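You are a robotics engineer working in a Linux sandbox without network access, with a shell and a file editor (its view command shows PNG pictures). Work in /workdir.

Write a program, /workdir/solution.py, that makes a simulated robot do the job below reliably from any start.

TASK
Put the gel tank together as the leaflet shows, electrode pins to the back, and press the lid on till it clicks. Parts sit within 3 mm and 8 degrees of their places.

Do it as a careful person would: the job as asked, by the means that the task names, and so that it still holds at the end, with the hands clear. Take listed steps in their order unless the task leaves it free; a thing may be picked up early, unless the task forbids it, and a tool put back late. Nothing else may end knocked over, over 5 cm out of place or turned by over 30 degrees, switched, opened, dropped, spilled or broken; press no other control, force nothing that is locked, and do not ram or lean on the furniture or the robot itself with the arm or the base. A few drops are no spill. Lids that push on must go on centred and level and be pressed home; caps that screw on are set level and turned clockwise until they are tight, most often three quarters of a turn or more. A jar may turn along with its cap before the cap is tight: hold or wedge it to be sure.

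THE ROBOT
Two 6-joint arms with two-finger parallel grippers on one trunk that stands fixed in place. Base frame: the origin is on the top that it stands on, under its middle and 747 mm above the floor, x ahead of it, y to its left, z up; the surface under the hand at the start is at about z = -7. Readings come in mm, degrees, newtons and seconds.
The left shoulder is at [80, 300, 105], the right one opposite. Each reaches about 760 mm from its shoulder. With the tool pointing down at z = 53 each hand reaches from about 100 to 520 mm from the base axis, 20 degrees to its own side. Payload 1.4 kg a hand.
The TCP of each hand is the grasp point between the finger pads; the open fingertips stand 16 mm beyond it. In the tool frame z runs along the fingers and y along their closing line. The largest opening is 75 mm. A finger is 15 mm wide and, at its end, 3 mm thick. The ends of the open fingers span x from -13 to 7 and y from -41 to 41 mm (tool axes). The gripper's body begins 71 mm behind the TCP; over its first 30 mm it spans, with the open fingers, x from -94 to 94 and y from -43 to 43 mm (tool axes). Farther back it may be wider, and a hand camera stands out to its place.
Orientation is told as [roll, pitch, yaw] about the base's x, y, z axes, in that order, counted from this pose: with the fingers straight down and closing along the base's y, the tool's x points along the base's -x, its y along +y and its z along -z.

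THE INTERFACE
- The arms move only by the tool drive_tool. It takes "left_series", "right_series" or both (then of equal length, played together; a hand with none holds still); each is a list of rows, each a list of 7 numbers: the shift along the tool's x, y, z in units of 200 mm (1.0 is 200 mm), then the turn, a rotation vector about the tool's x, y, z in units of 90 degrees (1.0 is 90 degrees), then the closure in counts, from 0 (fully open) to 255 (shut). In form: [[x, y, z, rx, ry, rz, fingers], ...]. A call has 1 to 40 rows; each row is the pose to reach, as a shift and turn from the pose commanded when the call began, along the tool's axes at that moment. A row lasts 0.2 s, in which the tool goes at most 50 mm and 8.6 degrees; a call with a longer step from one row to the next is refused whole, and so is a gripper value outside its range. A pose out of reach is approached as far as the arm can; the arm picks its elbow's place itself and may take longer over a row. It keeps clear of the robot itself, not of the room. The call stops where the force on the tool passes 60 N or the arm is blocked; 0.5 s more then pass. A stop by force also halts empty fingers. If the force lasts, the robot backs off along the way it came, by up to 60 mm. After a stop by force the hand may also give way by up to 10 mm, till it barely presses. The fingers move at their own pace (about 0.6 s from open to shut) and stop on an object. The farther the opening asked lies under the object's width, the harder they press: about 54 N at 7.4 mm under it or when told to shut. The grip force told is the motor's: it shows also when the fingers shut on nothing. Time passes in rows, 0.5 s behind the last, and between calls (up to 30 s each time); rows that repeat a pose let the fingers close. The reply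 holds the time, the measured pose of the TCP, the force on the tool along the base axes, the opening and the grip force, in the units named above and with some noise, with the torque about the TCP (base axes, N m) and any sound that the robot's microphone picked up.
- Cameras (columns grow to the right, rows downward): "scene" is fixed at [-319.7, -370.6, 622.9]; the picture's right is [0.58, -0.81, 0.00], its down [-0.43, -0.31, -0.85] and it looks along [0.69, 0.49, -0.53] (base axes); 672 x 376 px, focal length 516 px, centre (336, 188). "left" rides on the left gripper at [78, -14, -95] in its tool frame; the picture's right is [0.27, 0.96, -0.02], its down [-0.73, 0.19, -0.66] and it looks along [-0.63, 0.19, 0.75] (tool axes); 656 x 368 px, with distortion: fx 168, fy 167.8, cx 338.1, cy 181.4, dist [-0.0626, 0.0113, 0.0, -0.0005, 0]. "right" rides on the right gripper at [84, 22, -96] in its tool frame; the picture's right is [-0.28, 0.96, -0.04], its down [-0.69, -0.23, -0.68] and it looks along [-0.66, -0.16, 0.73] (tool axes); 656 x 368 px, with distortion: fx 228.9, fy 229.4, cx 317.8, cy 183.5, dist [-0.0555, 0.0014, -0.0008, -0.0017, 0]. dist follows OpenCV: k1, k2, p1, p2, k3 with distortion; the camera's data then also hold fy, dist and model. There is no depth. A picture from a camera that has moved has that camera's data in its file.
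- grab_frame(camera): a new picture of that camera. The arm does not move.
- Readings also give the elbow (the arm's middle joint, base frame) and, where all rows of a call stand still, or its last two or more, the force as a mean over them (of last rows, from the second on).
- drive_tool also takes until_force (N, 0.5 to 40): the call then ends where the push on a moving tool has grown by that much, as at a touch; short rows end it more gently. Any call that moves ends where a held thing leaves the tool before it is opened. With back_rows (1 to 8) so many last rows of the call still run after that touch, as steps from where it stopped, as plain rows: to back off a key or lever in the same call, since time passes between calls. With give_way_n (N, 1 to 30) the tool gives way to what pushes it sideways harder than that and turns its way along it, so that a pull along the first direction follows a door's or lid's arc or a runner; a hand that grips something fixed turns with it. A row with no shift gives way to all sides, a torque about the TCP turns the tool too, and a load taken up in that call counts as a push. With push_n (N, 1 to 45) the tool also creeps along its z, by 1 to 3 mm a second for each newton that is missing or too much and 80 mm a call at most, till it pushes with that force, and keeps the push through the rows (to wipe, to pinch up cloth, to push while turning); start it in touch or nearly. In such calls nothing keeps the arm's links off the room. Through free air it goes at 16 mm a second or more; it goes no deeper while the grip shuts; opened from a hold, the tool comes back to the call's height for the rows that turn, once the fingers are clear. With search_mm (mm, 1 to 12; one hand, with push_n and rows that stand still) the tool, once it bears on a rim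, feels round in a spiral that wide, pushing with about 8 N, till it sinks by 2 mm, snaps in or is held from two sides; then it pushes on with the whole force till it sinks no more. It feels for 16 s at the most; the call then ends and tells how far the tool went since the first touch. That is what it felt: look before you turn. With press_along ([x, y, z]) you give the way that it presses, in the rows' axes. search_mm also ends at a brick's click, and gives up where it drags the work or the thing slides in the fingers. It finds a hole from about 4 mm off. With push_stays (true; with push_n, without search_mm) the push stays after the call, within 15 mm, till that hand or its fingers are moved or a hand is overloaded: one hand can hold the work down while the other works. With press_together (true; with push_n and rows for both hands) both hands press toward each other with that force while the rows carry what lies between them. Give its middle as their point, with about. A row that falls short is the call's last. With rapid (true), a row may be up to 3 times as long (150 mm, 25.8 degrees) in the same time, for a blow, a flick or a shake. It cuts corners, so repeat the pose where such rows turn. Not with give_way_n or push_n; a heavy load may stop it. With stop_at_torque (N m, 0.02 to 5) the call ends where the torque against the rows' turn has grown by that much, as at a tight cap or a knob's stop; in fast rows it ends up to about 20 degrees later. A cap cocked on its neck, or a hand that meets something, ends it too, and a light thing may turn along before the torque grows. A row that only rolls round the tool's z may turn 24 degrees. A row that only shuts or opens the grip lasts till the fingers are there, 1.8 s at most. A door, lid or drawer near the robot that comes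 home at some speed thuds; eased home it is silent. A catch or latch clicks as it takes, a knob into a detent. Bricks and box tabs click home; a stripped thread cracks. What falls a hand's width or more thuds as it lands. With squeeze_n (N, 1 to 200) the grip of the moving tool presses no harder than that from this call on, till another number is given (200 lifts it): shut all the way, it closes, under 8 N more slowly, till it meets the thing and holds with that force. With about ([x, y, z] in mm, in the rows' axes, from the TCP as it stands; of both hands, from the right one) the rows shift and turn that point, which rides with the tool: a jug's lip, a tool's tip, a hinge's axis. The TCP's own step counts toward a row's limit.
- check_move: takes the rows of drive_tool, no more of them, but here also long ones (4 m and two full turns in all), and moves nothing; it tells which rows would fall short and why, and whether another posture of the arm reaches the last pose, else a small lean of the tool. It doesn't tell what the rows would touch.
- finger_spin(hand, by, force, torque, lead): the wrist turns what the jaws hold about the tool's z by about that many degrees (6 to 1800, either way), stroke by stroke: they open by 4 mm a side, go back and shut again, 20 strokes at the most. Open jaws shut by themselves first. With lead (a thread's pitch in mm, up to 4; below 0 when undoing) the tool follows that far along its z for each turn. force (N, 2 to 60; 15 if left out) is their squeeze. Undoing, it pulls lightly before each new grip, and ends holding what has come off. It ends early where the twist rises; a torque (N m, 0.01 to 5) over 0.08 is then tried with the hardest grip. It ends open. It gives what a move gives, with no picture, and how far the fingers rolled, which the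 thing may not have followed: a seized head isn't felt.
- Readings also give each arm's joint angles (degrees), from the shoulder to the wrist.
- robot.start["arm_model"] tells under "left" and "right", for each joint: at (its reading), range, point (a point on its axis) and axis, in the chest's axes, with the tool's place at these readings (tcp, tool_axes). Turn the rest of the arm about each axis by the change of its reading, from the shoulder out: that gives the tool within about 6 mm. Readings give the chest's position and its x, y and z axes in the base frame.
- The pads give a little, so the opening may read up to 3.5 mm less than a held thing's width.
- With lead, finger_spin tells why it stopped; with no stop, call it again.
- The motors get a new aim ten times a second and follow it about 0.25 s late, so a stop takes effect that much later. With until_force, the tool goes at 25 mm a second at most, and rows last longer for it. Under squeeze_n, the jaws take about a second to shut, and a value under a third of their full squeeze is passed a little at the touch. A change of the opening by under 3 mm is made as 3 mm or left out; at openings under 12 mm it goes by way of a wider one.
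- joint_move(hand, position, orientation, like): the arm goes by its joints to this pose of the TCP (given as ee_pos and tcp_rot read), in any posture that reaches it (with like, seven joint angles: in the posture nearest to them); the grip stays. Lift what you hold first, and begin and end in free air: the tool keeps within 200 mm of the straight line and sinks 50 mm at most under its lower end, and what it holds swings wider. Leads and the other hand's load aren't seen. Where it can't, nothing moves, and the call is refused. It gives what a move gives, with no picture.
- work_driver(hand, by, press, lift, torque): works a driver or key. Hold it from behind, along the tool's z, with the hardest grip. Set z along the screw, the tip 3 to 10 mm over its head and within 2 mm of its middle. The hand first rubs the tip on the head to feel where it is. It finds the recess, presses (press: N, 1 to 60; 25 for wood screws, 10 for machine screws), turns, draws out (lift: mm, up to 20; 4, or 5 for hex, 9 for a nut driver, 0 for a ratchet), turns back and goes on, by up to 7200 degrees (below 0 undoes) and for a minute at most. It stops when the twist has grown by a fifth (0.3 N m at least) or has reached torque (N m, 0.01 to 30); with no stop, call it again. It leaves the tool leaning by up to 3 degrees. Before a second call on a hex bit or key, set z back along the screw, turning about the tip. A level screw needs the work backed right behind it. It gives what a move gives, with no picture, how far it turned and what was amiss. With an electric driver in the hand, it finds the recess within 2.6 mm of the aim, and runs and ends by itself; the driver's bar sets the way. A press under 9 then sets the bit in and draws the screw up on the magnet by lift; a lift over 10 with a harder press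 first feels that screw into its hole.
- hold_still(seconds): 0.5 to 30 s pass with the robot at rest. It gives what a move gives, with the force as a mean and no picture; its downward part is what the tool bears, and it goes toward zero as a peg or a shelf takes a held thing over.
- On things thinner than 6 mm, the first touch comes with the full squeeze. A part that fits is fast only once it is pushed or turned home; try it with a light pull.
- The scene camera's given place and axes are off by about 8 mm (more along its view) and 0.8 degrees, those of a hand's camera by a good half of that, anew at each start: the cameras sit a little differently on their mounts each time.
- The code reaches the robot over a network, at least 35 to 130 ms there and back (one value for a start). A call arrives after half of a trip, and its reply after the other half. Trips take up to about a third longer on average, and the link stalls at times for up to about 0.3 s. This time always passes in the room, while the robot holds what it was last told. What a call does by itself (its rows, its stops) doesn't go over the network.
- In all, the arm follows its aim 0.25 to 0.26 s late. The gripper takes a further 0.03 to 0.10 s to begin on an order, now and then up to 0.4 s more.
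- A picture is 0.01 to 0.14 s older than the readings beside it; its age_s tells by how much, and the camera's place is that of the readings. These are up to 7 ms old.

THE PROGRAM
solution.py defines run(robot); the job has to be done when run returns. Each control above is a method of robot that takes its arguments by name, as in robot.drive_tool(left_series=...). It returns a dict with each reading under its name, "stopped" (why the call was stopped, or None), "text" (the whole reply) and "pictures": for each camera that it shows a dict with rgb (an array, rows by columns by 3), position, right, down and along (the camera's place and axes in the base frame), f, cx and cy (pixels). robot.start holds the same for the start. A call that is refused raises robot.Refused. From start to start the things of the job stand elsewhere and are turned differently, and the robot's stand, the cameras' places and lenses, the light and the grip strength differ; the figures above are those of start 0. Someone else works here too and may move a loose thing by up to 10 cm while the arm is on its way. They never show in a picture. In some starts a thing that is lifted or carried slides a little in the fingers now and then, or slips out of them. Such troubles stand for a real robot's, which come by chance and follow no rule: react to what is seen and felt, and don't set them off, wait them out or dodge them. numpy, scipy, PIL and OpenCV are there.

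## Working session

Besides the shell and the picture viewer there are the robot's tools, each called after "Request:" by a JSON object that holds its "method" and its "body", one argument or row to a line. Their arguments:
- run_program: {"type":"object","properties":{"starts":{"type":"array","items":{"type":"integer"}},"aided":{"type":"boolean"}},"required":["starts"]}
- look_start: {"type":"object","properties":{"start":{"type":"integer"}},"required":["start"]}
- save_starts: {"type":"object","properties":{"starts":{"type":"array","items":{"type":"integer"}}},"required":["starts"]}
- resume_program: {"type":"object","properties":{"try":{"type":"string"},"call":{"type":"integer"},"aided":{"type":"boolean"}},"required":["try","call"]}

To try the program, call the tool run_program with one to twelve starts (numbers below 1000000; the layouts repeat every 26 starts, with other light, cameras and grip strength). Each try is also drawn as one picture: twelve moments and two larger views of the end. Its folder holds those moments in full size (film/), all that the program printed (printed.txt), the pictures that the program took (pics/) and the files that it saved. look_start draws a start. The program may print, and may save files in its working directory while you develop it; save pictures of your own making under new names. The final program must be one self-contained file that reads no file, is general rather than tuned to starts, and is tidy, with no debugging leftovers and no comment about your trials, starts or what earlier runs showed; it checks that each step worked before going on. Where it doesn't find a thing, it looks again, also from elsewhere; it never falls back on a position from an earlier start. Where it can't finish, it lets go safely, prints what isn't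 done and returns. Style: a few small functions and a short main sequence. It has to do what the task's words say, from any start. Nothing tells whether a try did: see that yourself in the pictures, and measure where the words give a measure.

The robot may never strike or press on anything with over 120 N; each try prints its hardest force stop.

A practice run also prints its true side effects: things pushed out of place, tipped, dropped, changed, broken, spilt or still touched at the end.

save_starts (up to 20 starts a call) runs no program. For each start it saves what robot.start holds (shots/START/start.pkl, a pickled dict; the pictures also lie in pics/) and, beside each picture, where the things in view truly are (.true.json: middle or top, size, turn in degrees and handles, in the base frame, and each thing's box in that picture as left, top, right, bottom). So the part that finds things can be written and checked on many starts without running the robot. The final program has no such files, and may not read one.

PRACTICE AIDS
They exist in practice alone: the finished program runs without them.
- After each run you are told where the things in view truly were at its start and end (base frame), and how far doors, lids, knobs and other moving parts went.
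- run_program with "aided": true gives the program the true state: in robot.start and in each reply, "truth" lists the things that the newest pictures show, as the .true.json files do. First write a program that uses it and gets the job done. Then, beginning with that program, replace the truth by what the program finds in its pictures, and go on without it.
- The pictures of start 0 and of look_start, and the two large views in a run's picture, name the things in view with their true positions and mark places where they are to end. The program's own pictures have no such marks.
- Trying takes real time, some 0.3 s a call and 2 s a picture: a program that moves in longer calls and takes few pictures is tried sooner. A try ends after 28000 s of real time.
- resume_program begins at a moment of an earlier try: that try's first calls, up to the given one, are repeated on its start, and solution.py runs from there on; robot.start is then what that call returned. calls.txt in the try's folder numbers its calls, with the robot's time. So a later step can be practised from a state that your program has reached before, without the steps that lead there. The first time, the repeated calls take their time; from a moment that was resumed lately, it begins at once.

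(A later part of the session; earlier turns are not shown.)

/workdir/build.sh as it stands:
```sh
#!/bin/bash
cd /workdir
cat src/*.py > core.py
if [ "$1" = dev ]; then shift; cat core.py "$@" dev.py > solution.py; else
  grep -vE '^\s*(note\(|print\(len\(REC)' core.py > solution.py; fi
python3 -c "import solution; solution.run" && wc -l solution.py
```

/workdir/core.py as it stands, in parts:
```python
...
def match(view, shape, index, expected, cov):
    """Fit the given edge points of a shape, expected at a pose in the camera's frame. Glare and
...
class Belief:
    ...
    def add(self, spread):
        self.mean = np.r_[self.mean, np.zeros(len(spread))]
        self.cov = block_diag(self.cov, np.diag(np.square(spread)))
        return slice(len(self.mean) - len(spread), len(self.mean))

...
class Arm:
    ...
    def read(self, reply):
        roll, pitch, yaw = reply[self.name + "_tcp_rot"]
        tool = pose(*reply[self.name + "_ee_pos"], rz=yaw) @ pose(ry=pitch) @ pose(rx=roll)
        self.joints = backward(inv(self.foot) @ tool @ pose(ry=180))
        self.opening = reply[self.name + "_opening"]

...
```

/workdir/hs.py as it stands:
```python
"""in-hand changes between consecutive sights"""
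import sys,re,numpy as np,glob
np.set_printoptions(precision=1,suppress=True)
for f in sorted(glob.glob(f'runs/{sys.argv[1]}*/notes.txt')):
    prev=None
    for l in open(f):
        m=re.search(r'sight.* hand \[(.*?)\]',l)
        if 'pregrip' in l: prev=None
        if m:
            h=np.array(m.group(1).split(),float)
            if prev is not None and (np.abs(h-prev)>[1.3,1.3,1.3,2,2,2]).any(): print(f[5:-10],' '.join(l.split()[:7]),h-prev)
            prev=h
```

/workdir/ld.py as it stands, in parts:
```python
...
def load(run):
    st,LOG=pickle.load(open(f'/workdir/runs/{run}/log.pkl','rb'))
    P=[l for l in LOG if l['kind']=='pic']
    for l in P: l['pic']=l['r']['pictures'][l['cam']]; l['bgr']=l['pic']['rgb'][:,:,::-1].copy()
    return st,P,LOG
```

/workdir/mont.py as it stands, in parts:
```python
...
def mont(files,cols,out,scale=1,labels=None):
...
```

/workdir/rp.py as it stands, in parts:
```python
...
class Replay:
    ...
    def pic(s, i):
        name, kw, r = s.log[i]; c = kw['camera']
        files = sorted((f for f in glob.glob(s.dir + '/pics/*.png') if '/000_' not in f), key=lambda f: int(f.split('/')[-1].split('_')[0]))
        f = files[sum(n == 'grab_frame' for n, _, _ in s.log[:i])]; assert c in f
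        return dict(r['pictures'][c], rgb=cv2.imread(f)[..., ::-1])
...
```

```bash
cd /workdir && cat src/5_*.py; cat dev.py; cat rp.py; cat nt.sh sm.sh
```

```text
# ---------------------------------------------------------------- finding things

OVERVIEWS = [(270, 150, 30), (290, 130, 60), (270, 210, 5), (250, 60, 20), (240, 110, 0)]
SEARCH_REACH = 115
UPRIGHT = [pose()]
FALLEN = [*pose(ry=range(-90, 91, 15)), *pose(rx=(-90, -40, -20, 20, 40, 90))]


def calibrate_bracket(bench, arm, views):
    """Learn how the camera sits from the outline of the open fingers, which all views share."""
    view = View(dict(views[0].picture, rgb=np.mean([each.rgb for each in views], 0)))
    hand, eye = hand_shape(WIDEST), arm.mount[:3, 3]
    index = visible(view, hand, inv(arm.mount))
    index = index[(hand.facing(eye, index) == 1) & (hand.points[index, 2] > -56)]
    outward = unit(np.cross(hand.along[index], hand.points[index] - eye))
    outward *= np.sign((outward * hand.normals[:, index].sum(0)).sum(1))[:, None]
    tries = inv(arm.mount @ pose(*grid(range(-10, 11), range(-10, 11), range(-16, 17, 2))))
    light = np.log(view.rgb.mean(2) + 15)
    inner, outer = (light[view.cells(moved(tries, hand.points[index] + side * outward))[:2]]
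                    for side in BOTH)
    best = tries[np.tanh(3 * (outer - inner)).mean(1).argmax()]
    found = match(view, hand, index, best, np.diag([1, 1, 1, 0.1, 0.1, 0.1]))
    bench.belief.fuse(lambda state: inv(arm.lens(state)), found)
    return found.score


def find_kit(bench, arm, view):
    """Search a picture for the kit, trying each red patch as the tank's red slot."""
    belief, best = bench.belief, None
    view.cover(hand_shape(WIDEST), inv(arm.lens(belief.mean)))
    cameras = arm.camera(RANDOM.multivariate_normal(belief.mean, belief.cov, 2500, method="eigh"))
    rays = np.stack(grid(*[np.arange(-2, 2, 0.01)] * 2, 1), 1)
    slot = pose(SLOT_X, 0, RIM - 7)

    def score(slots):
        total, count = edge_score(view, KIT, slots @ inv(slot), 400)
        return total / (count + 60)

    for patch in blobs(vivid_colours(view.rgb)["red"] * view.free > 0.5, 4):
        ray = rays[norm(view.project(rays) - patch.mean(0), axis=1).argmin()]
        sight, guesses = cameras[:, :3, :3] @ ray, cameras.copy()
        guesses[:, :3, 3] = slot[:3, 3] + sight * (cameras - slot)[:, 2, 3:] / sight[:, 2:]
        slots = inv(guesses) @ slot
        slots = climb(slots[np.argsort(-score(slots))[:16]], score, [3, 3, 4, 2, 2, 2], 8)
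        for placed in slots[:3] @ inv(slot):
            index = visible(view, KIT, placed)
            if len(index) > 250:
                found = match(view, KIT, index, placed, np.diag([4, 4, 9, 1, 1, 1]))
                best = found if best is None or found.score > best.score else best
    if best is None or best.score < 0.42:
        return False
    belief.fuse(lambda state: inv(arm.camera(state)), best)
    return True


def get_bearings(bench, arm):
    """Look down from high up to calibrate the camera and find the kit."""
    def overview(x, y, heading):
        arm.send([pointing(x, arm.side * y, 185, -arm.side * heading, 15)] * 2)
        return bench.snap(arm)

    calibrate_bracket(bench, arm, [overview(*place) for place in OVERVIEWS[2::-1]])
    if not any(find_kit(bench, arm, overview(*place)) for place in OVERVIEWS):
        raise Trouble("the tank was not found")
    arm.park()


def viewpoint(bench, arm, target, turn):
    """A free pose that looks at a spot on the bench, turned about so far from the arm's line."""
    x, y = target - arm.base()
    heading, lean, back = grid(range(-90, 91, 10), range(0, 61, 5), range(110, 400, 20))
    tools = pointing(*target, 10, np.degrees(np.arctan2(y, x)) + heading, lean) @ pose(z=-back)
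    hand, cost = hand_shape(WIDEST), abs(heading - turn) + abs(lean - 15) + back / 2
    lowest = moved(tools, hand.skin[::9])[..., 2].min(1)
    usable = (arm.slack(tools) > 2) & (lowest > SAFE_HEIGHT + 5)
    return next((tool for tool in tools[usable][np.argsort(cost[usable])]
                 if bench.room(hand, bench.hand(tool)) > 10), None)


def photograph(bench, target, turns):
    """Views of a spot from several sides, by the nearer arm."""
    arm, views = min(bench.arms, key=lambda arm: norm(target - arm.base())), []
    arm.take_over()
    for turn in turns:
        tool = viewpoint(bench, arm, target, turn)
        if tool is not None:
            arm.travel(tool)
            views.append(bench.look(arm))
            discount(bench, views[-1])
    return views


def discount(bench, view):
    """Mark the edges in a view that the leaflet and the things already found explain."""
    points = [moved(LEAFLET, np.stack(grid(range(-240, 300, 3), range(-15, 300, 3), 0), 1))]
    points += [moved(where, shape.points[visible(view, shape, inv(view.pose) @ where)])
               for shape, where in bench.things()]
    view.known[view.cells(moved(inv(view.pose), np.vstack(points)))[:2]] = 1


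def likeness(views, shape, poses, count):
    """A quick measure of how well a shape fits the views at each pose."""
    edges = [edge_score(view, shape, inv(view.pose) @ poses, count) for view in views]
    (total, seen), paints = np.sum(edges, 0), paint_scores(views, shape, poses)
    return total / (seen + 0.5 * count) + (0.5 * np.mean(paints, 0) if paints else 0)


def confirm(bench, part, views, where, spread):
    """Fit a part in one view after the other. Return its pose and how well it fits them all."""
    cov, total, count = np.diag(np.square(spread)), 0, 20
    for view in sorted(views, key=lambda view: norm(view.pose[:3, 3] - where[:3, 3])):
        expected = inv(view.pose) @ where
        index = visible(view, part.shape, expected, bench.blockers(view.pose, part)[2:])
        if len(index) >= 15:
            found = match(view, part.shape, index, expected, cov)
            where, cov = view.pose @ found.pose, inv(inv(cov) + found.weight) + 0.05 * np.eye(6)
            total, count = total + found.score * len(index), count + len(index)
    return where, total / count


def distinct(poses, scores, count):
    """The best poses, leaving out those close to a better one."""
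    poses, chosen = poses[np.argsort(-scores)[:3000]], []
    while len(poses) and len(chosen) < count:
        chosen.append(poses[0])
        poses = poses[norm((poses - poses[0])[:, :3] * [25, 25, 25, 1], axis=(1, 2)) > 8]
    return np.array(chosen)


def relief(bench, but, corner):
    """A map of the height of everything on the bench, from a corner on and a millimetre a pixel."""
    heights = np.zeros((600, 600), np.float32)
    solids = [moved(where, solid) for shape, where in bench.things(but) for solid in shape.corners]
    for solid in sorted(solids, key=lambda solid: solid[:, 2].max()):
        outline = cv2.convexHull(np.int32(solid[:, :2] - corner))
        cv2.fillConvexPoly(heights, outline, solid[:, 2].max())
    return heights


def sweep(bench, part, views, stances, middle):
    """The likeliest poses of a part that lies round a spot, on the board or on other things."""
    shape, heights = part.shape, relief(bench, part, middle - 300)
    steps = np.arange(-SEARCH_REACH, SEARCH_REACH, 3.5)
    poses, scores = [], []
    for stance, turn in itertools.product(stances, range(0, 360 // len(part.turns), 6)):
        lying = pose(*RANDOM.uniform(-2, 2, 2), rz=turn) @ stance @ pose(*-shape.points.mean(0))
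        x, y = grid(steps, steps)
        skin = moved(lying, shape.skin[::1 + len(shape.skin) // 200])
        under = heights[np.int32(300 + y[:, None] + skin[:, 1]),
                        np.int32(300 + x[:, None] + skin[:, 0])]
        low, high = -skin[:, 2].min(), (under - skin[:, 2]).max(1)
        spots = np.vstack([pose(x, y, low), pose(x, y, high)[abs(high - low) > 3]])
        tries = pose(*middle) @ spots @ lying
        if shape.paint:
            tries = tries[np.argsort(-sum(paint_scores(views, shape, tries)))[:600]]
        fit = likeness(views, shape, tries, 48)
        best = np.argsort(-fit)[:100]
        poses.append(tries[best])
        scores.append(fit[best])
    return distinct(np.concatenate(poses), np.concatenate(scores), 20 + 4 * len(stances))


def search(bench, part, views, stances, middle):
    """Look for a part round a spot, in any of the stances and at any turn; None if not there."""
    shape, centre = part.shape, part.shape.points.mean(0)

    def is_vacant(where):
        return all(other.distance(moved(inv(placed) @ where, centre[None])) > 1
                   for other, placed in bench.things(part))

    rocking = 3 if stances is FALLEN or np.ptp(shape.skin[:, 0]) > 100 else 0.7
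    spread = [2, 2, rocking, rocking, rocking, 2.5]
    poses = climb(sweep(bench, part, views, stances, middle),
                  lambda tries: likeness(views, shape, tries, 150), spread)
    poses = [where for where in distinct(poses, -np.arange(len(poses)), 100) if is_vacant(where)]
    homes = [home for home in part.homes if norm(home[:2, 3] - middle) < SEARCH_REACH]
    sightings = []
    for where in homes + poses[:3 + len(stances)]:
        where, fit = confirm(bench, part, views, where, spread)
        paints = paint_scores(views, shape, where) or [1]
        if fit > 0.45 and min(paints) > 0.4 and is_vacant(where):
            note(f"sighting {part.name} {fit:.2f} room {bench.room(shape, where, part):.1f} {untwist(where)}")
            sightings.append((fit + 2 * likeness(views, shape, where[None], 150)[0], where))
    return max(sightings, key=lambda sighting: sighting[0], default=(0, None))[1]


def locate(bench, parts, spots, stances=UPRIGHT):
    """Find the parts, first at the given spots, then all over the bench. Return the last views."""
    others = sorted(itertools.product((-330, -150, 0, 150, 330), (-90, 90)),
                    key=lambda other: norm(np.subtract(other, spots[0])))
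    for spot in np.array([*spots, *others]):
        views = photograph(bench, spot, (-60, 0, 60))
        for part in parts:
            if part.anchor is None and views:
                part.lay(search(bench, part, views, stances, spot))
        if all(part.anchor is not None for part in parts):
            return views
    raise Trouble(f"the {parts[0].name} was not found")


def hue_of(rgb):
    return (cv2.cvtColor(np.float32(rgb), cv2.COLOR_RGB2HSV)[..., 0] + 30) % 360 - 30


def comb_hue(comb, views):
    points = moved(comb.pose(), COMB.paint[0][1][:8])
    cells = [view.cells(moved(inv(view.pose), points)) for view in views]
    colours = [view.rgb[row, column][seen] for view, (row, column, seen) in zip(views, cells)]
    return np.median(hue_of(np.vstack(colours)[None]))


def printed_combs(view):
    """Where on the leaflet an orange, a yellow and a green stroke stand side by side."""
    up, x = np.mgrid[30:130, -260:20]
    row, column, seen = view.cells(moved(inv(view.pose) @ LEAFLET, np.stack([x, up, 0 * x], -1)))
    sheet = view.rgb[row, column]
    sheet = np.float32(200 * sheet / np.percentile(sheet, 75, (0, 1)))
    vivid, hue = seen & (vivid_colours(sheet)["warm"] > 0.9), hue_of(sheet)
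    strokes = [[patch.mean(0) for patch in blobs(vivid & (low < hue) & (hue < high), 8)
                if 70 < len(patch) < 700] for low, high in ((0, 34), (36, 70), (85, 165))]
    return [np.array(three)[:, 0] for three in itertools.product(*strokes)
            if (np.ptp(three, axis=0) < (50, 18)).all()]


def read_comb_order(bench):
    """The combs' colours from left to right on the leaflet: 0 is orange, 1 yellow, 2 green."""
    for spot, turn in itertools.product(((-130, 200), (-170, 230), (-90, 170)), (60, 0, -60)):
        for view in photograph(bench, np.array(spot), [turn]):
            orders = {tuple(np.argsort(places)) for places in printed_combs(view)}
            if len(orders) == 1:
                return orders.pop()
    raise Trouble("the leaflet could not be read")


def survey(bench):
    """Find the kit and all its parts, and sort the combs as the leaflet shows them."""
    for arm in bench.arms:
        arm.send([pose(z=45) @ arm.command @ pose(ry=-8)])
    for arm in bench.arms:
        get_bearings(bench, arm)
    locate(bench, [bench.lid], [(320, 20)])
    locate(bench, bench.electrodes, HOLDERS)
    locate(bench, [bench.tray], [(-300, 110)])
    views = locate(bench, bench.combs, [COMB_RACK[2:]])
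    by_hue = sorted(bench.combs, key=lambda comb: comb_hue(comb, views))
    bench.combs = [by_hue[colour] for colour in read_comb_order(bench)]
    locate(bench, bench.gates, [GATE_RACK[2:]])




import pickle as _pickle, time as _time
class _Rec:
    def __init__(s, robot): s._r = robot; s.start = robot.start; s.Refused = robot.Refused; s.log = []
    def __getattr__(s, name):
        def call(**kw):
            r = getattr(s._r, name)(**kw)
            keep = dict(r)
            if r.get('pictures'):
                keep['pictures'] = {c: {k: v for k, v in p.items() if k != 'rgb'} for c, p in r['pictures'].items()}
            s.log.append((name, kw, keep)); return r
        return call
_run = run
np.set_printoptions(precision=1, suppress=True, linewidth=200, floatmode='fixed')
_LINES = []
def note(tag, part=None, goal=None):
    s = '%3d %s' % (len(REC.log), tag)
    last = next((r for n, k, r in REC.log[::-1] if n != 'grab_frame'), REC.start)
    if part is not None and part.anchor is not None:
        w = part.pose(); s += ' %s sc %s at %s' % (part.name, part.score and round(part.score, 2), untwist(w if goal is None else inv(goal) @ w))
        name = next(k for n, k, r in REC.log[::-1] if n == 'drive_tool'); name = 'left' if 'left_series' in name else 'right'
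        s += ' op %.1f F %s' % (last[name + '_opening'], np.array(last.get(name + '_mean force', last[name + '_wrist_force'])))
        if part.arm: s += ' hand %s' % part.belief.mean[part.span]
    _LINES.append(s)
def run(robot):
    global REC
    REC = _Rec(robot); t = _time.time()
    try: _run(REC)
    except Trouble as e: print('TROUBLE', e)
    finally:
        _pickle.dump((robot.start, REC.log), open('log.pkl', 'wb'))
        open('notes.txt', 'w').write('\n'.join(_LINES) + '\n')
        print('real %.0f cpu %.0f' % (_time.time() - t, _time.process_time()))
import pickle, glob, cv2, numpy as np
import core
from core import *
from mont import mont
class End(Exception): pass
class Replay:
    class Refused(Exception): pass
    def __init__(s, run):
        s.dir = 'runs/' + run; s.start, s.log = pickle.load(open(s.dir + '/log.pkl', 'rb'))[:2]; s.i = 0
    def pic(s, i):
        name, kw, r = s.log[i]; c = kw['camera']
        files = sorted((f for f in glob.glob(s.dir + '/pics/*.png') if '/000_' not in f), key=lambda f: int(f.split('/')[-1].split('_')[0]))
        f = files[sum(n == 'grab_frame' for n, _, _ in s.log[:i])]; assert c in f
        return dict(r['pictures'][c], rgb=cv2.imread(f)[..., ::-1])
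    def __getattr__(s, name):
        def call(**kw):
            if s.i >= len(s.log): raise End('end of log')
            n, k, r = s.log[s.i]
            if n != name: raise End(f'diverged at {s.i}: {n} vs {name}')
            if name == 'grab_frame': r = dict(r, pictures={k['camera']: s.pic(s.i)})
            s.i += 1; return r
        return call
def overlay(view, things, z=2, cam=None, hand=None, im=None, col=(0,255,255)):
    cam = view.pose if cam is None else cam
    if im is None: im = cv2.resize(np.asarray(view.picture['rgb'])[..., ::-1].astype(np.uint8), None, fx=z, fy=z, interpolation=cv2.INTER_CUBIC)
    free = view.free.copy()
    th = [(s, inv(cam) @ w) for s, w in things]
    if hand: th.append(hand)
    for k,(s, w) in enumerate(th):
        pts = moved(w, s.points); eye = inv(w)[:3, 3]
        view.free[3:-3,3:-3] = 1
        i = np.flatnonzero(view.cells(pts)[2] & s.shows(eye))
        if not len(i): continue
        i = i[~s.hides(s.points[i], eye, -0.03 - s.bevel)]
        for j,(o, ow) in enumerate(th):
            if j!=k and len(i): i = i[~o.hides(moved(inv(ow), pts[i]), inv(ow)[:3,3], -0.5)]
        for u, v in (view.project(pts[i]) + 0.5) * z:
            if 0 <= v < im.shape[0] and 0 <= u < im.shape[1]: im[int(v), int(u)] = col if s is KIT else (255,0,255) if hand and s is hand[0] else (0,255,0)
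    view.free[:] = free
    return im
H = dict(lid=33, electrode=76, tray=26, gate=33.7, comb=32.5)
def kit_truth(tr, ref=None):
    """kit pose in base, scale, list of (name, x,y,z(bottom),yaw,tilt) in nominal kit frame"""
    tr = tr['things'] if isinstance(tr, dict) else tr
    ref = ref or tr
    sc = [t for t in ref if 'board' in t['name']][0]['size'][0] / 680
    t = [t for t in ref if t['name'] == 'gel tank'][0]
    z0 = (t['foot_top_z'][0] + t['foot_top_z'][1] - 68 * sc + t['centre'][2] - 34 * sc) / 3
    K = pose(*t['centre'][:2], z0, rz=t['yaw']); out = []
    for p in tr:
        k = [k for k in H if k in p['name']]
        if not k: continue
        c = moved(inv(K), np.array([p['centre']]))[0] / sc
        out.append((p['name'], c[0], c[1], c[2] - H[k[0]] / 2, (p['yaw'] - t['yaw'] + 180) % 360 - 180, p['tilt']))
    return K, sc, out
def start_truth(run):
    import json, os
    T = {}
    st = pickle.load(open('runs/' + run + '/log.pkl', 'rb'))[0]
    if 'truth' in st:
        tr = st['truth']; return tr['things'] if isinstance(tr, dict) else tr
    from tru import truth
    return truth(int(run.split('start')[1]))
np.set_printoptions(precision=2, suppress=True, linewidth=170)
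#!/bin/bash
awk -v a=$2 -v b=$3 '$1+0>=a && $1+0<=b && $1 ~ /^[0-9]+$/' runs/$1/notes.txt | sed -E 's/(red|black) electrode/\1/; s/ +/ /g; s/\[ /[/g; s/array//g; s/np.float64//g; s/0{6,}1//g' | cut -c1-${4:-170}
#!/bin/bash
# summary of a run number
for d in runs/$1_*; do echo "== ${d#runs/} $(tail -n +1 $d/printed.txt | grep -v '^real' | tr '\n' ';' | cut -c1-${2:-300})"; done; python3 hs.py $1
```

```bash
cd /workdir && ./build.sh dev && cat runs/023_start110/printed.txt | head -30; sed -n 235,300p runs/023_start110/calls.txt | cut -c1-200
```

```text
1500 solution.py
The tank is together and the lid has clicked.
235 409.0 s drive_tool
236 409.0 s grab_frame
237 411.1 s drive_tool
238 412.8 s drive_tool
239 414.6 s drive_tool
240 416.2 s drive_tool
241 418.7 s drive_tool
242 420.2 s drive_tool
243 421.4 s drive_tool
244 423.0 s drive_tool
245 423.1 s grab_frame
246 423.4 s grab_frame
247 428.0 s drive_tool
248 428.1 s grab_frame
249 429.9 s drive_tool
250 431.3 s drive_tool
251 434.4 s drive_tool
252 434.5 s grab_frame
253 436.4 s drive_tool
254 438.6 s drive_tool
255 438.6 s grab_frame
256 440.3 s drive_tool
257 440.4 s grab_frame
258 441.7 s drive_tool
259 443.3 s drive_tool
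260 443.3 s grab_frame
261 447.6 s drive_tool
262 447.7 s grab_frame
263 449.1 s drive_tool
264 449.1 s grab_frame
265 452.6 s drive_tool
266 452.6 s grab_frame
267 456.1 s drive_tool
268 456.1 s grab_frame
269 459.6 s drive_tool
270 459.6 s grab_frame
271 463.1 s drive_tool
272 463.1 s grab_frame
273 465.3 s drive_tool
274 467.1 s drive_tool
275 468.8 s drive_tool
276 470.4 s drive_tool
277 472.5 s drive_tool
278 474.1 s drive_tool
279 475.2 s drive_tool
280 477.4 s drive_tool
281 477.5 s grab_frame
282 477.8 s grab_frame
283 481.6 s drive_tool
284 481.7 s grab_frame
285 483.8 s drive_tool
286 485.3 s drive_tool
287 488.5 s drive_tool
288 488.6 s grab_frame
289 490.4 s drive_tool
290 492.5 s drive_tool
291 492.6 s grab_frame
292 494.3 s drive_tool
293 494.4 s grab_frame
294 495.7 s drive_tool
295 497.3 s drive_tool
296 497.4 s grab_frame
297 500.6 s drive_tool
298 500.7 s grab_frame
299 502.3 s drive_tool
300 502.4 s grab_frame
```

Request:
{"method": "run_program", "body": {
  "starts": [110,114,115],
  "aided": true
}}

```text
start 110: the program ran to its end; ended at 608 s after 370 calls; force stops 0; side effects: none; picture: runs/024_start110/film.png
truly, at the start (base frame, mm): black electrode middle [277.0, 153.0, 40.0], turned -95.0 degrees; red electrode middle [423.0, -215.0, 40.0], turned -92.0 degrees; gel casting tray middle [444.0, 199.0, 15.0], turned 70.0 degrees; casting gate middle [281.0, -226.0, 23.0], turned 88.0 degrees; yellow gel comb middle [328.0, 192.0, 24.0], turned 88.0 degrees; green gel comb middle [331.0, 256.0, 24.0], turned 88.0 degrees; orange gel comb middle [330.0, 224.0, 24.0], turned 88.0 degrees; gel tank lid middle [365.0, -409.0, 16.0], turned -130.0 degrees; teal lab t-shirt middle [441.0, 448.0, 39.0],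 its own corners (two of the hem, then the upper outer ends) [[445.0, 354.0, -2.0], [423.0, 459.0, -4.0], [566.0, 362.0, 7.0], [378.0, 382.0, -4.0]], the middle of its top edge [478.0, 557.0, -1.0], 12% lying open; gel tank middle [348.0, -40.0, 36.0], turned -92.0 degrees; gel tank kit board middle [348.0, -40.0, 12.0], turned -92.0 degrees; gel tank leaflet middle [619.0, -53.0, 128.0], turned -94.0 degrees
truly, at the end (base frame, mm): black electrode middle [352.0, 49.0, 48.0], turned -93.0 degrees; red electrode middle [343.0, -130.0, 48.0], turned -92.0 degrees; gel casting tray middle [348.0, -41.0, 41.0], turned -92.0 degrees; casting gate middle [346.0, -91.0, 49.0], turned 88.0 degrees; casting gate middle [349.0, 10.0, 49.0], turned 88.0 degrees; yellow gel comb middle [348.0, -15.0, 49.0], turned 88.0 degrees; green gel comb middle [347.0, -41.0, 49.0], turned 88.0 degrees; orange gel comb middle [346.0, -66.0, 49.0], turned 88.0 degrees; gel tank lid middle [348.0, -40.0, 79.0], turned -92.0 degrees; teal lab t-shirt middle [441.0, 448.0, 39.0], its own corners (two of the hem, then the upper outer ends) [[445.0, 354.0, -2.0], [423.0, 459.0, -4.0], [566.0, 362.0, 7.0], [378.0, 382.0, -4.0]], the middle of its top edge [478.0, 557.0, -1.0], 12% lying open; gel tank middle [348.0, -40.0, 36.0], turned -92.0 degrees; gel tank kit board middle [348.0, -40.0, 12.0], turned -92.0 degrees
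The tank is together and the lid has clicked.
real 705 cpu 89

start 114: the program ran to its end; ended at 657 s after 389 calls; force stops 0; side effects: none; picture: runs/024_start114/film.png
truly, at the start (base frame, mm): black electrode middle [264.0, 115.0, 38.0], turned 88.0 degrees; red electrode middle [468.0, -182.0, 38.0], turned 97.0 degrees; gel casting tray middle [463.0, 280.0, 14.0], turned 143.0 degrees; casting gate middle [325.0, -181.0, 22.0], turned 97.0 degrees; casting gate middle [329.0, -216.0, 22.0], turned 97.0 degrees; yellow gel comb middle [300.0, 268.0, 22.0], turned 97.0 degrees; green gel comb middle [304.0, 236.0, 22.0], turned 97.0 degrees; orange gel comb middle [308.0, 204.0, 22.0], turned 97.0 degrees; gel tank lid middle [396.0, -339.0, 17.0], turned -5.0 degrees; teal lab t-shirt middle [378.0, 475.0, 37.0], its own corners (two of the hem, then the upper outer ends) [[397.0, 383.0, -3.0], [358.0, 483.0, -5.0], [515.0, 410.0, 5.0], [327.0, 399.0, -6.0]], the middle of its top edge [396.0, 588.0, -2.0], 12% lying open; gel tank middle [365.0, -22.0, 34.0], turned -83.0 degrees; gel tank kit board middle [365.0, -22.0, 10.0], turned -83.0 degrees; gel tank leaflet middle [633.0, 10.0, 126.0], turned -83.0 degrees
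truly, at the end (base frame, mm): black electrode middle [354.0, 67.0, 46.0], turned -83.0 degrees; red electrode middle [376.0, -111.0, 46.0], turned -83.0 degrees; gel casting tray middle [366.0, -22.0, 39.0], turned 97.0 degrees; casting gate middle [372.0, -72.0, 47.0], turned 97.0 degrees; casting gate middle [359.0, 29.0, 47.0], turned 97.0 degrees; yellow gel comb middle [362.0, 3.0, 48.0], turned 97.0 degrees; green gel comb middle [366.0, -21.0, 48.0], turned 97.0 degrees; orange gel comb middle [369.0, -47.0, 48.0], turned 97.0 degrees; gel tank lid middle [365.0, -22.0, 78.0], turned -83.0 degrees; teal lab t-shirt middle [378.0, 475.0, 37.0], its own corners (two of the hem, then the upper outer ends) [[397.0, 383.0, -3.0], [358.0, 483.0, -5.0], [515.0, 410.0, 5.0], [327.0, 399.0, -6.0]], the middle of its top edge [396.0, 588.0, -2.0], 12% lying open; gel tank middle [365.0, -22.0, 34.0], turned -83.0 degrees; gel tank kit board middle [365.0, -22.0, 10.0], turned -83.0 degrees
The tank is together and the lid has clicked.
real 762 cpu 91

start 115: the program ran to its end; ended at 726 s after 422 calls; force stops 0; side effects: none; picture: runs/024_start115/film.png
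truly, at the start (base frame, mm): black electrode middle [260.0, 132.0, 38.0], turned -90.0 degrees; red electrode middle [421.0, -190.0, 38.0], turned 91.0 degrees; gel casting tray middle [455.0, 283.0, 15.0], turned -156.0 degrees; casting gate middle [298.0, -156.0, 19.0], turned -90.0 degrees; casting gate middle [287.0, -208.0, 23.0], turned 91.0 degrees; yellow gel comb middle [310.0, 220.0, 23.0], turned -89.0 degrees; green gel comb middle [310.0, 250.0, 23.0], turned -89.0 degrees; orange gel comb middle [311.0, 189.0, 23.0], turned -89.0 degrees; gel tank lid middle [398.0, -381.0, 16.0], turned -27.0 degrees; teal lab t-shirt middle [408.0, 464.0, 39.0], its own corners (two of the hem, then the upper outer ends) [[417.0, 370.0, -1.0], [389.0, 474.0, -3.0], [538.0, 384.0, 8.0], [349.0, 394.0, -3.0]], the middle of its top edge [439.0, 574.0, 0.0], 12% lying open; gel tank middle [340.0, -29.0, 35.0], turned -89.0 degrees; gel tank kit board middle [340.0, -29.0, 11.0], turned -89.0 degrees; gel tank leaflet middle [605.0, -41.0, 128.0], turned -88.0 degrees
truly, at the end (base frame, mm): black electrode middle [339.0, 56.0, 46.0], turned -89.0 degrees; red electrode middle [342.0, -114.0, 46.0], turned -90.0 degrees; gel casting tray middle [340.0, -29.0, 39.0], turned 91.0 degrees; casting gate middle [340.0, 19.0, 47.0], turned -89.0 degrees; casting gate middle [341.0, -77.0, 47.0], turned 91.0 degrees; yellow gel comb middle [340.0, -5.0, 47.0], turned -89.0 degrees; green gel comb middle [340.0, -29.0, 47.0], turned -89.0 degrees; orange gel comb middle [341.0, -53.0, 47.0], turned -89.0 degrees; gel tank lid middle [341.0, -29.0, 76.0], turned -89.0 degrees; teal lab t-shirt middle [408.0, 464.0, 39.0], its own corners (two of the hem, then the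 upper outer ends) [[417.0, 370.0, -1.0], [389.0, 474.0, -3.0], [538.0, 384.0, 8.0], [349.0, 394.0, -3.0]], the middle of its top edge [439.0, 574.0, 0.0], 12% lying open; gel tank middle [341.0, -29.0, 35.0], turned -89.0 degrees; gel tank kit board middle [341.0, -29.0, 11.0], turned -89.0 degrees
The tank is together and the lid has clicked.
real 862 cpu 117
```

```bash
cd /workdir && ls runs/023_start110 && ls runs/023_start110/pics | grep png | tr '\n' ' ' && cat > solution.py <<'E'
import pickle
def run(robot):
    s = robot.start
    pics = [robot.grab_frame(camera=c) for c in ("left", "right", "scene")]
    pickle.dump((s, pics), open("dump.pkl", "wb"))
    seen = {}
    for r in [s] + pics:
        tr = r.get("truth") or []
        tr = tr["things"] if isinstance(tr, dict) else tr
        for t in tr:
            if "comb" in t["name"] or "tray" in t["name"]:
                seen[t["name"]] = (t["centre"], t["yaw"], t["tilt"], t.get("foot_top_z"))
    for k, v in seen.items(): print(k, v)
    print({k: v for k, v in s.items() if k.endswith(("ee_pos", "rot", "opening", "force"))})
E
```

```text
calls.txt
film
film.png
pics
printed.txt
solution.py
000_left.png 000_right.png 000_scene.png 004_left.png 007_left.png 009_left.png 011_left.png 015_right.png 017_right.png 020_right.png 022_right.png 026_right.png 029_right.png 031_right.png 034_right.png 036_right.png 039_right.png 043_left.png 046_left.png 048_left.png 051_left.png 053_left.png 056_left.png 059_left.png 061_left.png 064_left.png 067_left.png 069_left.png 073_right.png 076_right.png 078_right.png 081_right.png 085_right.png 089_right.png 091_right.png 094_right.png 097_right.png 099_right.png 101_right.png 112_right.png 116_left.png 120_left.png 124_left.png 126_left.png 129_left.png 131_left.png 134_left.png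 136_left.png 146_left.png 148_left.png 153_left.png 156_left.png 158_left.png 161_left.png 164_left.png 166_left.png 168_left.png 170_left.png 178_left.png 182_right.png 186_right.png 189_right.png 191_right.png 195_right.png 197_right.png 199_right.png 201_right.png 203_right.png 206_right.png 215_right.png 216_right.png 219_right.png 223_right.png 226_right.png 228_right.png 231_right.png 234_right.png 236_right.png 238_right.png 247_right.png 248_right.png 252_left.png 256_left.png 259_left.png 262_left.png 265_left.png 267_left.png 269_left.png 271_left.png 281_left.png 282_left.png 284_left.png 288_left.png 291_left.png 293_left.png 297_left.png 299_left.png 301_left.png 303_left.png 305_left.png 307_left.png 309_left.png 319_left.png 320_left.png 322_left.png 326_left.png 330_left.png 332_left.png 335_left.png 337_left.png 339_left.png 341_left.png 343_left.png 345_left.png 355_left.png 356_left.png 359_right.png 363_right.png 367_right.png 369_right.png 372_right.png 374_right.png 376_right.png 378_right.png 380_right.png 390_right.png 392_right.png 396_right.png 399_right.png 410_right.png 
```

Request:
{"method": "resume_program", "body": {
  "try": "023_start110",
  "call": 276,
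  "aided": true
}}

```text
start 110: the program ran to its end; ended at 471 s after 3 calls; force stops 0; side effects: geltank green is still touched; picture: runs/025_start110/film.png
truly, at the start (base frame, mm): black electrode middle [277.0, 153.0, 40.0], turned -95.0 degrees; red electrode middle [423.0, -215.0, 40.0], turned -92.0 degrees; gel casting tray middle [444.0, 199.0, 15.0], turned 70.0 degrees; casting gate middle [281.0, -226.0, 23.0], turned 88.0 degrees; yellow gel comb middle [328.0, 192.0, 24.0], turned 88.0 degrees; green gel comb middle [331.0, 256.0, 24.0], turned 88.0 degrees; orange gel comb middle [330.0, 224.0, 24.0], turned 88.0 degrees; gel tank lid middle [365.0, -409.0, 16.0], turned -130.0 degrees; teal lab t-shirt middle [441.0, 448.0, 39.0], its own corners (two of the hem, then the upper outer ends) [[445.0, 354.0, -2.0], [423.0, 459.0, -4.0], [566.0, 362.0, 7.0], [378.0, 382.0, -4.0]], the middle of its top edge [478.0, 557.0, -1.0], 12% lying open; gel tank middle [348.0, -40.0, 36.0], turned -92.0 degrees; gel tank kit board middle [348.0, -40.0, 12.0], turned -92.0 degrees; gel tank leaflet middle [619.0, -53.0, 128.0], turned -94.0 degrees
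truly, at the end (base frame, mm): black electrode middle [351.0, 49.0, 48.0], turned -93.0 degrees; red electrode middle [343.0, -130.0, 48.0], turned -92.0 degrees; gel casting tray middle [348.0, -40.0, 41.0], turned -93.0 degrees; casting gate middle [345.0, -91.0, 49.0], turned 88.0 degrees; casting gate middle [350.0, 11.0, 49.0], turned 87.0 degrees; yellow gel comb middle [328.0, 192.0, 24.0], turned 88.0 degrees; green gel comb middle [346.0, -40.0, 53.0], turned 88.0 degrees; orange gel comb middle [346.0, -65.0, 49.0], turned 88.0 degrees; gel tank lid middle [365.0, -409.0, 16.0], turned -130.0 degrees; gel tank middle [348.0, -40.0, 36.0], turned -92.0 degrees; gel tank kit board middle [348.0, -40.0, 12.0], turned -92.0 degrees; gel tank leaflet middle [619.0, -53.0, 128.0], turned -94.0 degrees; vacuum manifold kit board middle [203.0, -34.0, -229.0], turned -92.0 degrees
gel casting tray ([348.0, -40.0, 41.0], -93.0, 0, [28.0, 53.0])
yellow gel comb ([328.0, 192.0, 24.0], 88.0, 0, [8.0, 40.0])
green gel comb ([346.0, -40.0, 53.0], 88.0, 2, [36.0, 69.0])
orange gel comb ([346.0, -65.0, 49.0], 88.0, 0, [33.0, 65.0])
{'left_ee_pos': [349.2, -35.0, 64.0], 'left_tcp_rot': [2.7, -13.2, -2.2], 'left_wrist_force': [3.6, -3.4, 3.5], 'left_opening': 4.8, 'left_grasp_force': 58.4, 'right_ee_pos': [196.6, -379.4, 182.5], 'right_tcp_rot': [-0.3, -16.2, -30.0], 'right_wrist_force': [1.8, 0.3, 1.6], 'right_opening': 74.7, 'right_grasp_force': 0.2}
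```

Request:
{"method": "resume_program", "body": {
  "try": "023_start110",
  "call": 318,
  "aided": true
}}

```text
start 110: the program ran to its end; ended at 536 s after 3 calls; force stops 0; side effects: none; picture: runs/026_start110/film.png
truly, at the start (base frame, mm): black electrode middle [277.0, 153.0, 40.0], turned -95.0 degrees; red electrode middle [423.0, -215.0, 40.0], turned -92.0 degrees; gel casting tray middle [444.0, 199.0, 15.0], turned 70.0 degrees; casting gate middle [281.0, -226.0, 23.0], turned 88.0 degrees; yellow gel comb middle [328.0, 192.0, 24.0], turned 88.0 degrees; green gel comb middle [331.0, 256.0, 24.0], turned 88.0 degrees; orange gel comb middle [330.0, 224.0, 24.0], turned 88.0 degrees; gel tank lid middle [365.0, -409.0, 16.0], turned -130.0 degrees; teal lab t-shirt middle [441.0, 448.0, 39.0], its own corners (two of the hem, then the upper outer ends) [[445.0, 354.0, -2.0], [423.0, 459.0, -4.0], [566.0, 362.0, 7.0], [378.0, 382.0, -4.0]], the middle of its top edge [478.0, 557.0, -1.0], 12% lying open; gel tank middle [348.0, -40.0, 36.0], turned -92.0 degrees; gel tank kit board middle [348.0, -40.0, 12.0], turned -92.0 degrees; gel tank leaflet middle [619.0, -53.0, 128.0], turned -94.0 degrees
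truly, at the end (base frame, mm): black electrode middle [351.0, 49.0, 48.0], turned -93.0 degrees; gel casting tray middle [347.0, -40.0, 41.0], turned -92.0 degrees; casting gate middle [349.0, 11.0, 49.0], turned 88.0 degrees; yellow gel comb middle [347.0, -14.0, 52.0], turned 88.0 degrees; green gel comb middle [346.0, -40.0, 52.0], turned 88.0 degrees; orange gel comb middle [346.0, -65.0, 49.0], turned 88.0 degrees; gel tank lid middle [365.0, -409.0, 16.0], turned -130.0 degrees; teal lab t-shirt middle [441.0, 448.0, 39.0], its own corners (two of the hem, then the upper outer ends) [[445.0, 354.0, -2.0], [423.0, 459.0, -4.0], [566.0, 362.0, 7.0], [378.0, 382.0, -4.0]], the middle of its top edge [478.0, 557.0, -1.0], 12% lying open; gel tank middle [348.0, -40.0, 36.0], turned -92.0 degrees; gel tank kit board middle [348.0, -40.0, 12.0], turned -92.0 degrees; gel tank leaflet middle [619.0, -53.0, 128.0], turned -94.0 degrees
gel casting tray ([347.0, -40.0, 41.0], -92.0, 0, [28.0, 53.0])
yellow gel comb ([347.0, -14.0, 52.0], 88.0, 4, [33.0, 70.0])
green gel comb ([346.0, -40.0, 52.0], 88.0, 4, [33.0, 70.0])
orange gel comb ([346.0, -65.0, 49.0], 88.0, 0, [33.0, 65.0])
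{'left_ee_pos': [197.5, 378.4, 181.3], 'left_tcp_rot': [0.3, -16.0, 30.1], 'left_wrist_force': [1.9, 0.2, 0.8], 'left_opening': 74.4, 'left_grasp_force': 0.1, 'right_ee_pos': [362.1, -408.3, 112.3], 'right_tcp_rot': [1.2, -8.5, -41.4], 'right_wrist_force': [-2.1, 0.6, -0.7], 'right_opening': 74.7, 'right_grasp_force': 0.2}
```

```bash
cd /workdir && sed -n 300,325p runs/023_start110/calls.txt; ls runs/025_start110/pics runs/025_start110/film; python3 -c "
import pickle
s,p=pickle.load(open('runs/025_start110/dump.pkl','rb'))
tr=p[0]['truth']
print(type(tr))
for t in (tr['things'] if isinstance(tr,dict) else tr):
    if 'comb' in t['name'] or 'tray' in t['name']: print(t)
if isinstance(tr,dict): print({k:v for k,v in tr.items() if k!='things'})
print(s['text'])
"
```

```text
300 502.4 s grab_frame
301 505.8 s drive_tool
302 505.9 s grab_frame
303 509.3 s drive_tool
304 509.3 s grab_frame
305 512.8 s drive_tool
306 512.8 s grab_frame
307 514.8 s drive_tool
308 516.6 s drive_tool
309 518.4 s drive_tool
310 519.9 s drive_tool
311 522.0 s drive_tool
312 523.6 s drive_tool
313 524.8 s drive_tool
314 526.5 s drive_tool
315 526.6 s grab_frame
316 526.9 s grab_frame
317 533.0 s drive_tool
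318 535.3 s drive_tool
319 535.4 s grab_frame
320 536.9 s drive_tool
321 538.3 s drive_tool
322 541.6 s drive_tool
323 541.7 s grab_frame
324 543.3 s drive_tool
325 545.5 s drive_tool
runs/025_start110/film:
00_0s.png
01_29s.png
02_53s.png
03_91s.png
04_120s.png
05_153s.png
06_193s.png
07_226s.png
08_285s.png
09_357s.png
10_419s.png
11_471s.png

runs/025_start110/pics:
316_left.json
316_left.png
317_right.json
317_right.png
318_scene.json
318_scene.png
<class 'list'>
{'name': 'gel casting tray', 'centre': [348.0, -40.0, 41.0], 'size': [117.0, 55.0, 25.0], 'yaw': -93.0, 'tilt': 0, 'foot_top_z': [28.0, 53.0]}
{'name': 'yellow gel comb', 'centre': [328.0, 192.0, 24.0], 'size': [6.0, 62.0, 32.0], 'yaw': 88.0, 'tilt': 0, 'foot_top_z': [8.0, 40.0]}
{'name': 'green gel comb', 'centre': [346.0, -40.0, 53.0], 'size': [6.0, 62.0, 32.0], 'yaw': 88.0, 'tilt': 2, 'foot_top_z': [36.0, 69.0]}
{'name': 'orange gel comb', 'centre': [346.0, -65.0, 49.0], 'size': [6.0, 62.0, 32.0], 'yaw': 88.0, 'tilt': 0, 'foot_top_z': [33.0, 65.0]}
clock: 470.4
left_ee_pos: [349.2, -35.0, 64.0]
left_tcp_rot: [2.7, -13.2, -2.2]
left_wrist_force: [3.6, -3.4, 3.5]
left_ft_torque: [0.08, 0.1, 0.0]
left_opening: 4.8
left_grasp_force: 58.4
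left_joint angles: [49.4, 40.2, 0.0, 63.0, 69.8, 101.6, 46.8]
left_elbow: [184.0, 155.0, 307.0]
right_ee_pos: [196.6, -379.4, 182.5]
right_tcp_rot: [-0.3, -16.2, -30.0]
right_wrist_force: [1.8, 0.3, 1.6]
right_ft_torque: [-0.04, -0.02, -0.01]
right_opening: 74.7
right_grasp_force: 0.2
right_joint angles: [-29.8, -27.9, 0.0, 111.4, 80.3, 90.4, 0.3]
right_elbow: [-30.0, -249.0, 337.8]
left joints allow a turn about the tool's z of: [170.0, -70.0]
chest position: [0.2, 0.1, 104.9]
chest axes: [[1.0, 0.0, 0.0], [0.0, 1.0, 0.0], [0.0, 0.0, 1.0]]
```

```bash
cd /workdir && cat mont.py; grep -l "comb" runs/02[12]_*/notes.txt; grep -h "plan \[('[a-z]*', 64" runs/0{16,19,21,22,24}_*/notes.txt | grep comb | head -3; for f in runs/0{16,19,21,22,24}_*/notes.txt; do grep -H "plan \[('[a-z]*', 64" $f | grep comb | cut -c1-90; done
```

```text
import sys,cv2,numpy as np
def mont(files,cols,out,scale=1,labels=None):
    ims=[]
    for i,f in enumerate(files):
        im=cv2.imread(f) if isinstance(f,str) else f.copy()
        if scale!=1: im=cv2.resize(im,None,fx=scale,fy=scale,interpolation=cv2.INTER_CUBIC)
        lab=labels[i] if labels else (f[-28:] if isinstance(f,str) else '')
        cv2.putText(im,str(lab),(3,14),0,0.5,(0,255,255),1)
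        ims.append(im)
    h=max(i.shape[0] for i in ims);w=max(i.shape[1] for i in ims)
    rows=(len(ims)+cols-1)//cols
    M=np.zeros((rows*h,cols*w,3),np.uint8)
    for k,i in enumerate(ims): M[k//cols*h:k//cols*h+i.shape[0],k%cols*w:k%cols*w+i.shape[1]]=i
    cv2.imwrite(out,M)
if __name__=='__main__':
    mont(sys.argv[4:],int(sys.argv[2]),sys.argv[1],float(sys.argv[3]))
runs/021_start13/notes.txt
runs/021_start15/notes.txt
runs/021_start18/notes.txt
runs/021_start21/notes.txt
runs/021_start4/notes.txt
runs/021_start7/notes.txt
runs/022_start13/notes.txt
runs/022_start18/notes.txt
runs/022_start20/notes.txt
runs/022_start4/notes.txt
runs/022_start9/notes.txt
260 plan [('right', 64, 25, array([25.7, -0.5]))] comb sc 0 at [-303.1  -29.8    4.9   -0.5    0.3   -0.2] op 74.5 F [-1.0 -0.4 -0.9]
490 plan [('right', 64, 20, array([26.3, -0.9]))] comb sc 0.84 at [-269.9  -29.9    4.9    0.5   -0.4 -180.0] op 75.0 F [ 3.5 -1.7  1.0]
402 plan [('left', 64, 45, array([-303.0,  -30.0])), ('left', 64, 20, array([25.7,  0.1]))] comb sc 0.86 at [-239.1  -24.4   28.0   95.5   -0.1 -152.4] op 74.5 F [-3.1  3.5 -3.1]
runs/019_start57/notes.txt:260 plan [('right', 64, 25, array([25.7, -0.5]))] comb sc 0 at 
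runs/021_start21/notes.txt:490 plan [('right', 64, 20, array([26.3, -0.9]))] comb sc 0.84 
runs/021_start7/notes.txt:402 plan [('left', 64, 45, array([-303.0,  -30.0])), ('left', 64
runs/021_start7/notes.txt:442 plan [('left', 64, 20, array([25.7,  0.1]))] comb sc 0.87 at
```

```bash
cd /workdir && cat > t28.py <<'E'
from rp import *
import sys
ims=[]
for run,lo,hi in (('019_start57',260,290),('021_start21',490,520),('021_start7',442,470)):
    R=Replay(run)
    idx=[i for i in range(lo,hi) if R.log[i][0]=='grab_frame']
    print(run,idx,[R.pic(idx[0])['f']])
    for i in idx[4:6]:
        ims.append(R.pic(i)['rgb'][...,::-1].copy())
mont(ims,2,'v/a.png',1.3)
E
python3 t28.py
```

```text
019_start57 [261, 265, 268, 270, 273, 275, 277, 279, 288, 289] [175.0]
021_start21 [492, 496, 499, 501, 504, 506, 508, 510, 512, 514] [181.5]
021_start7 [444, 448, 451, 453, 456, 458, 460, 462, 464, 466] [181.6]
```

View /workdir/v/a.png

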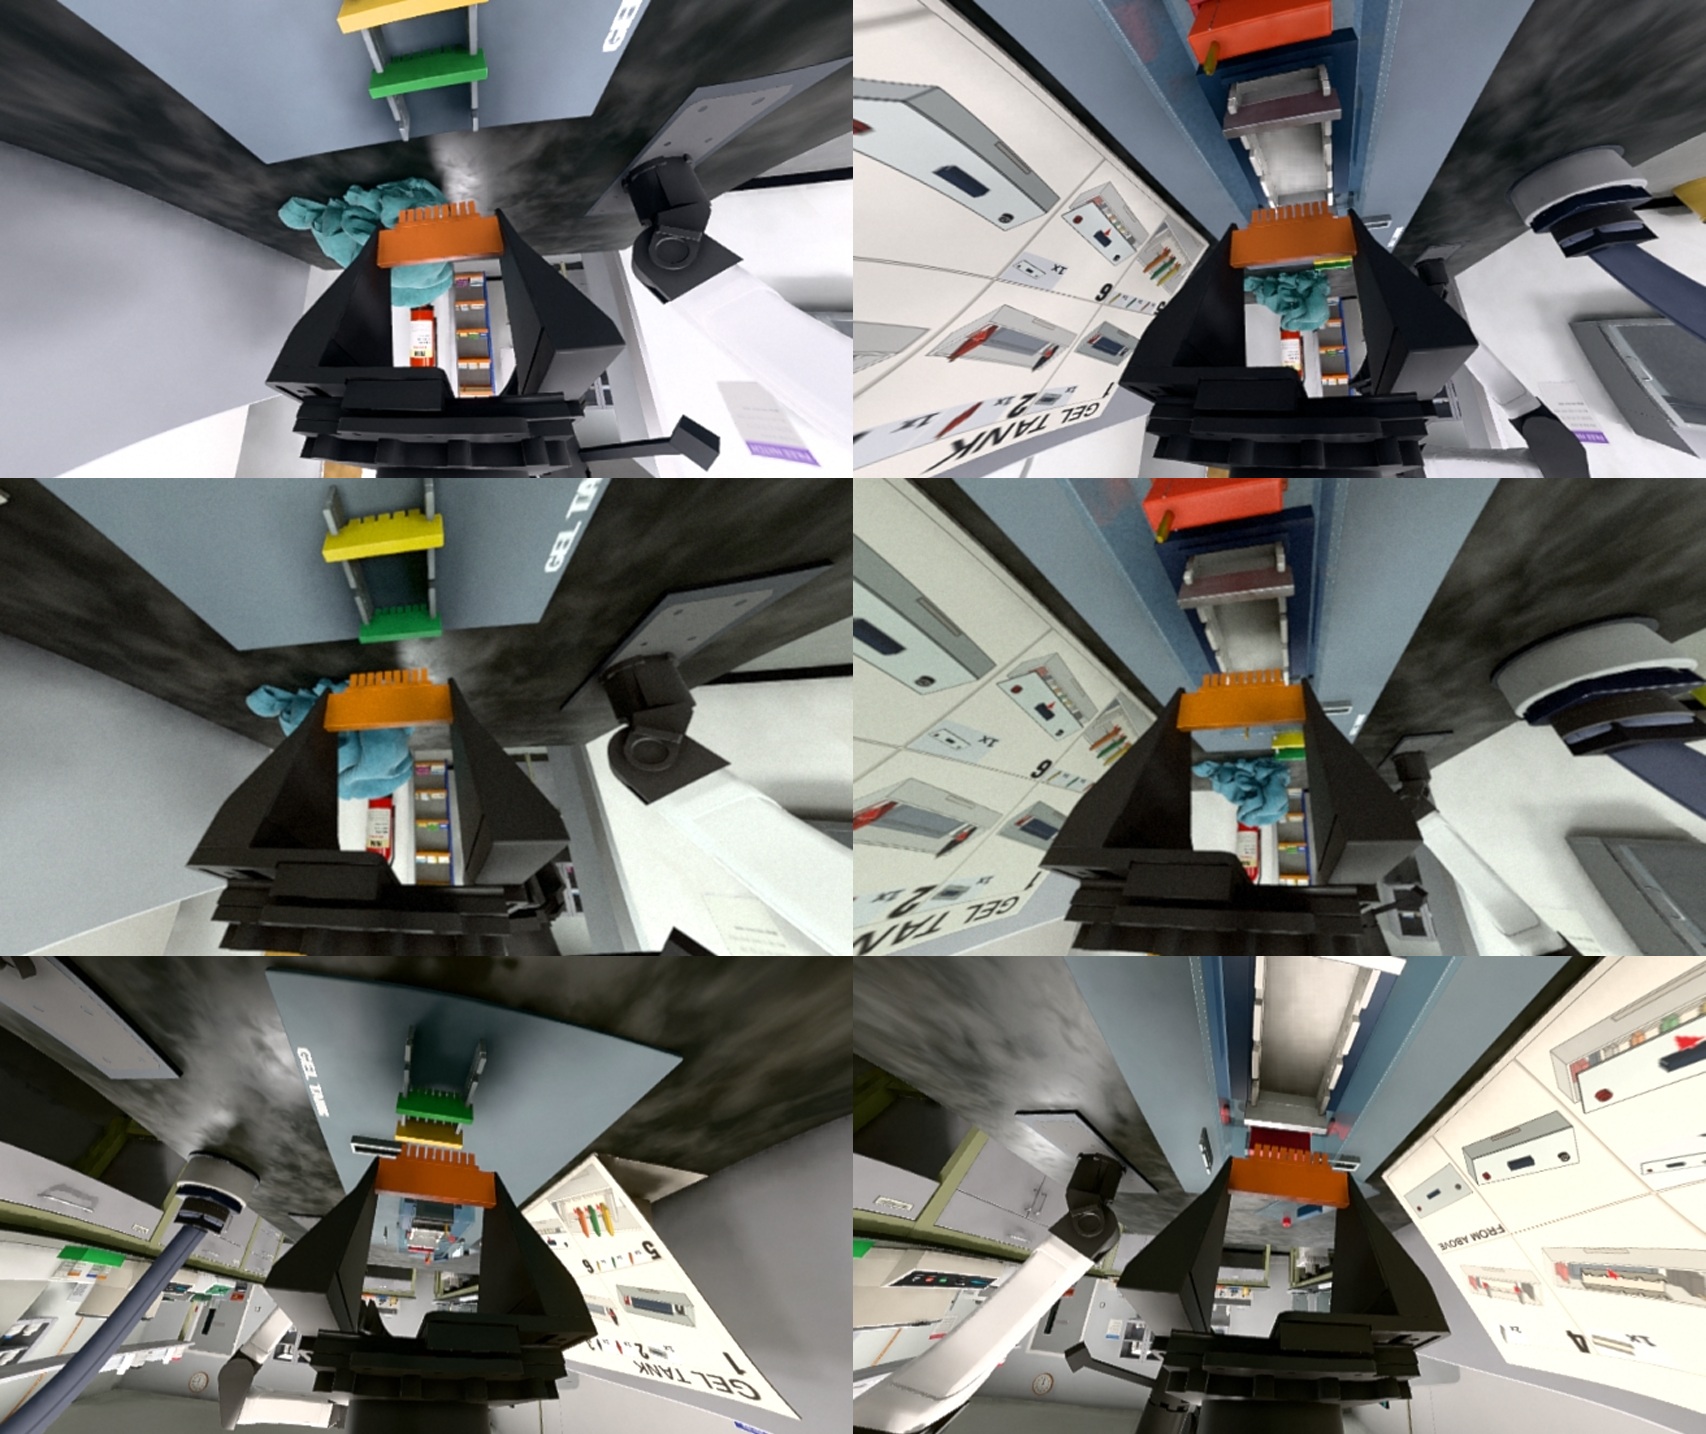

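```bash
cd /workdir && cat > t28.py <<'E'
from rp import *
import sys,re
out=[]
for d in sorted(glob.glob('runs/0*_start*/notes.txt')):
    run=d.split('/')[1]
    if int(run[:3])<15: continue
    L=open(d).read().split('\n')
    try: R=Replay(run)
    except Exception: continue
    for l in L:
        if re.match(r'\s*\d+ sight tray',l) and 'hand' in l:
            i=int(l.split()[0])-1
            n,k,r=R.log[i]
            out.append((r['pictures'][k['camera']]['f'],run,i))
out.sort(reverse=True)
seen=set();ims=[]
for f,run,i in out:
    if run[4:] in seen: continue
    seen.add(run[4:]); print(f,run,i)
    im=Replay(run).pic(i)['rgb'][...,::-1]
    ims.append(im.copy())
    if len(ims)==4: break
mont(ims,2,'v/a.png',1.5)
E
python3 t28.py
```

```text
228.1 021_start15 499
211.8 024_start114 152
210.8 022_start9 259
196.3 024_start110 144
```

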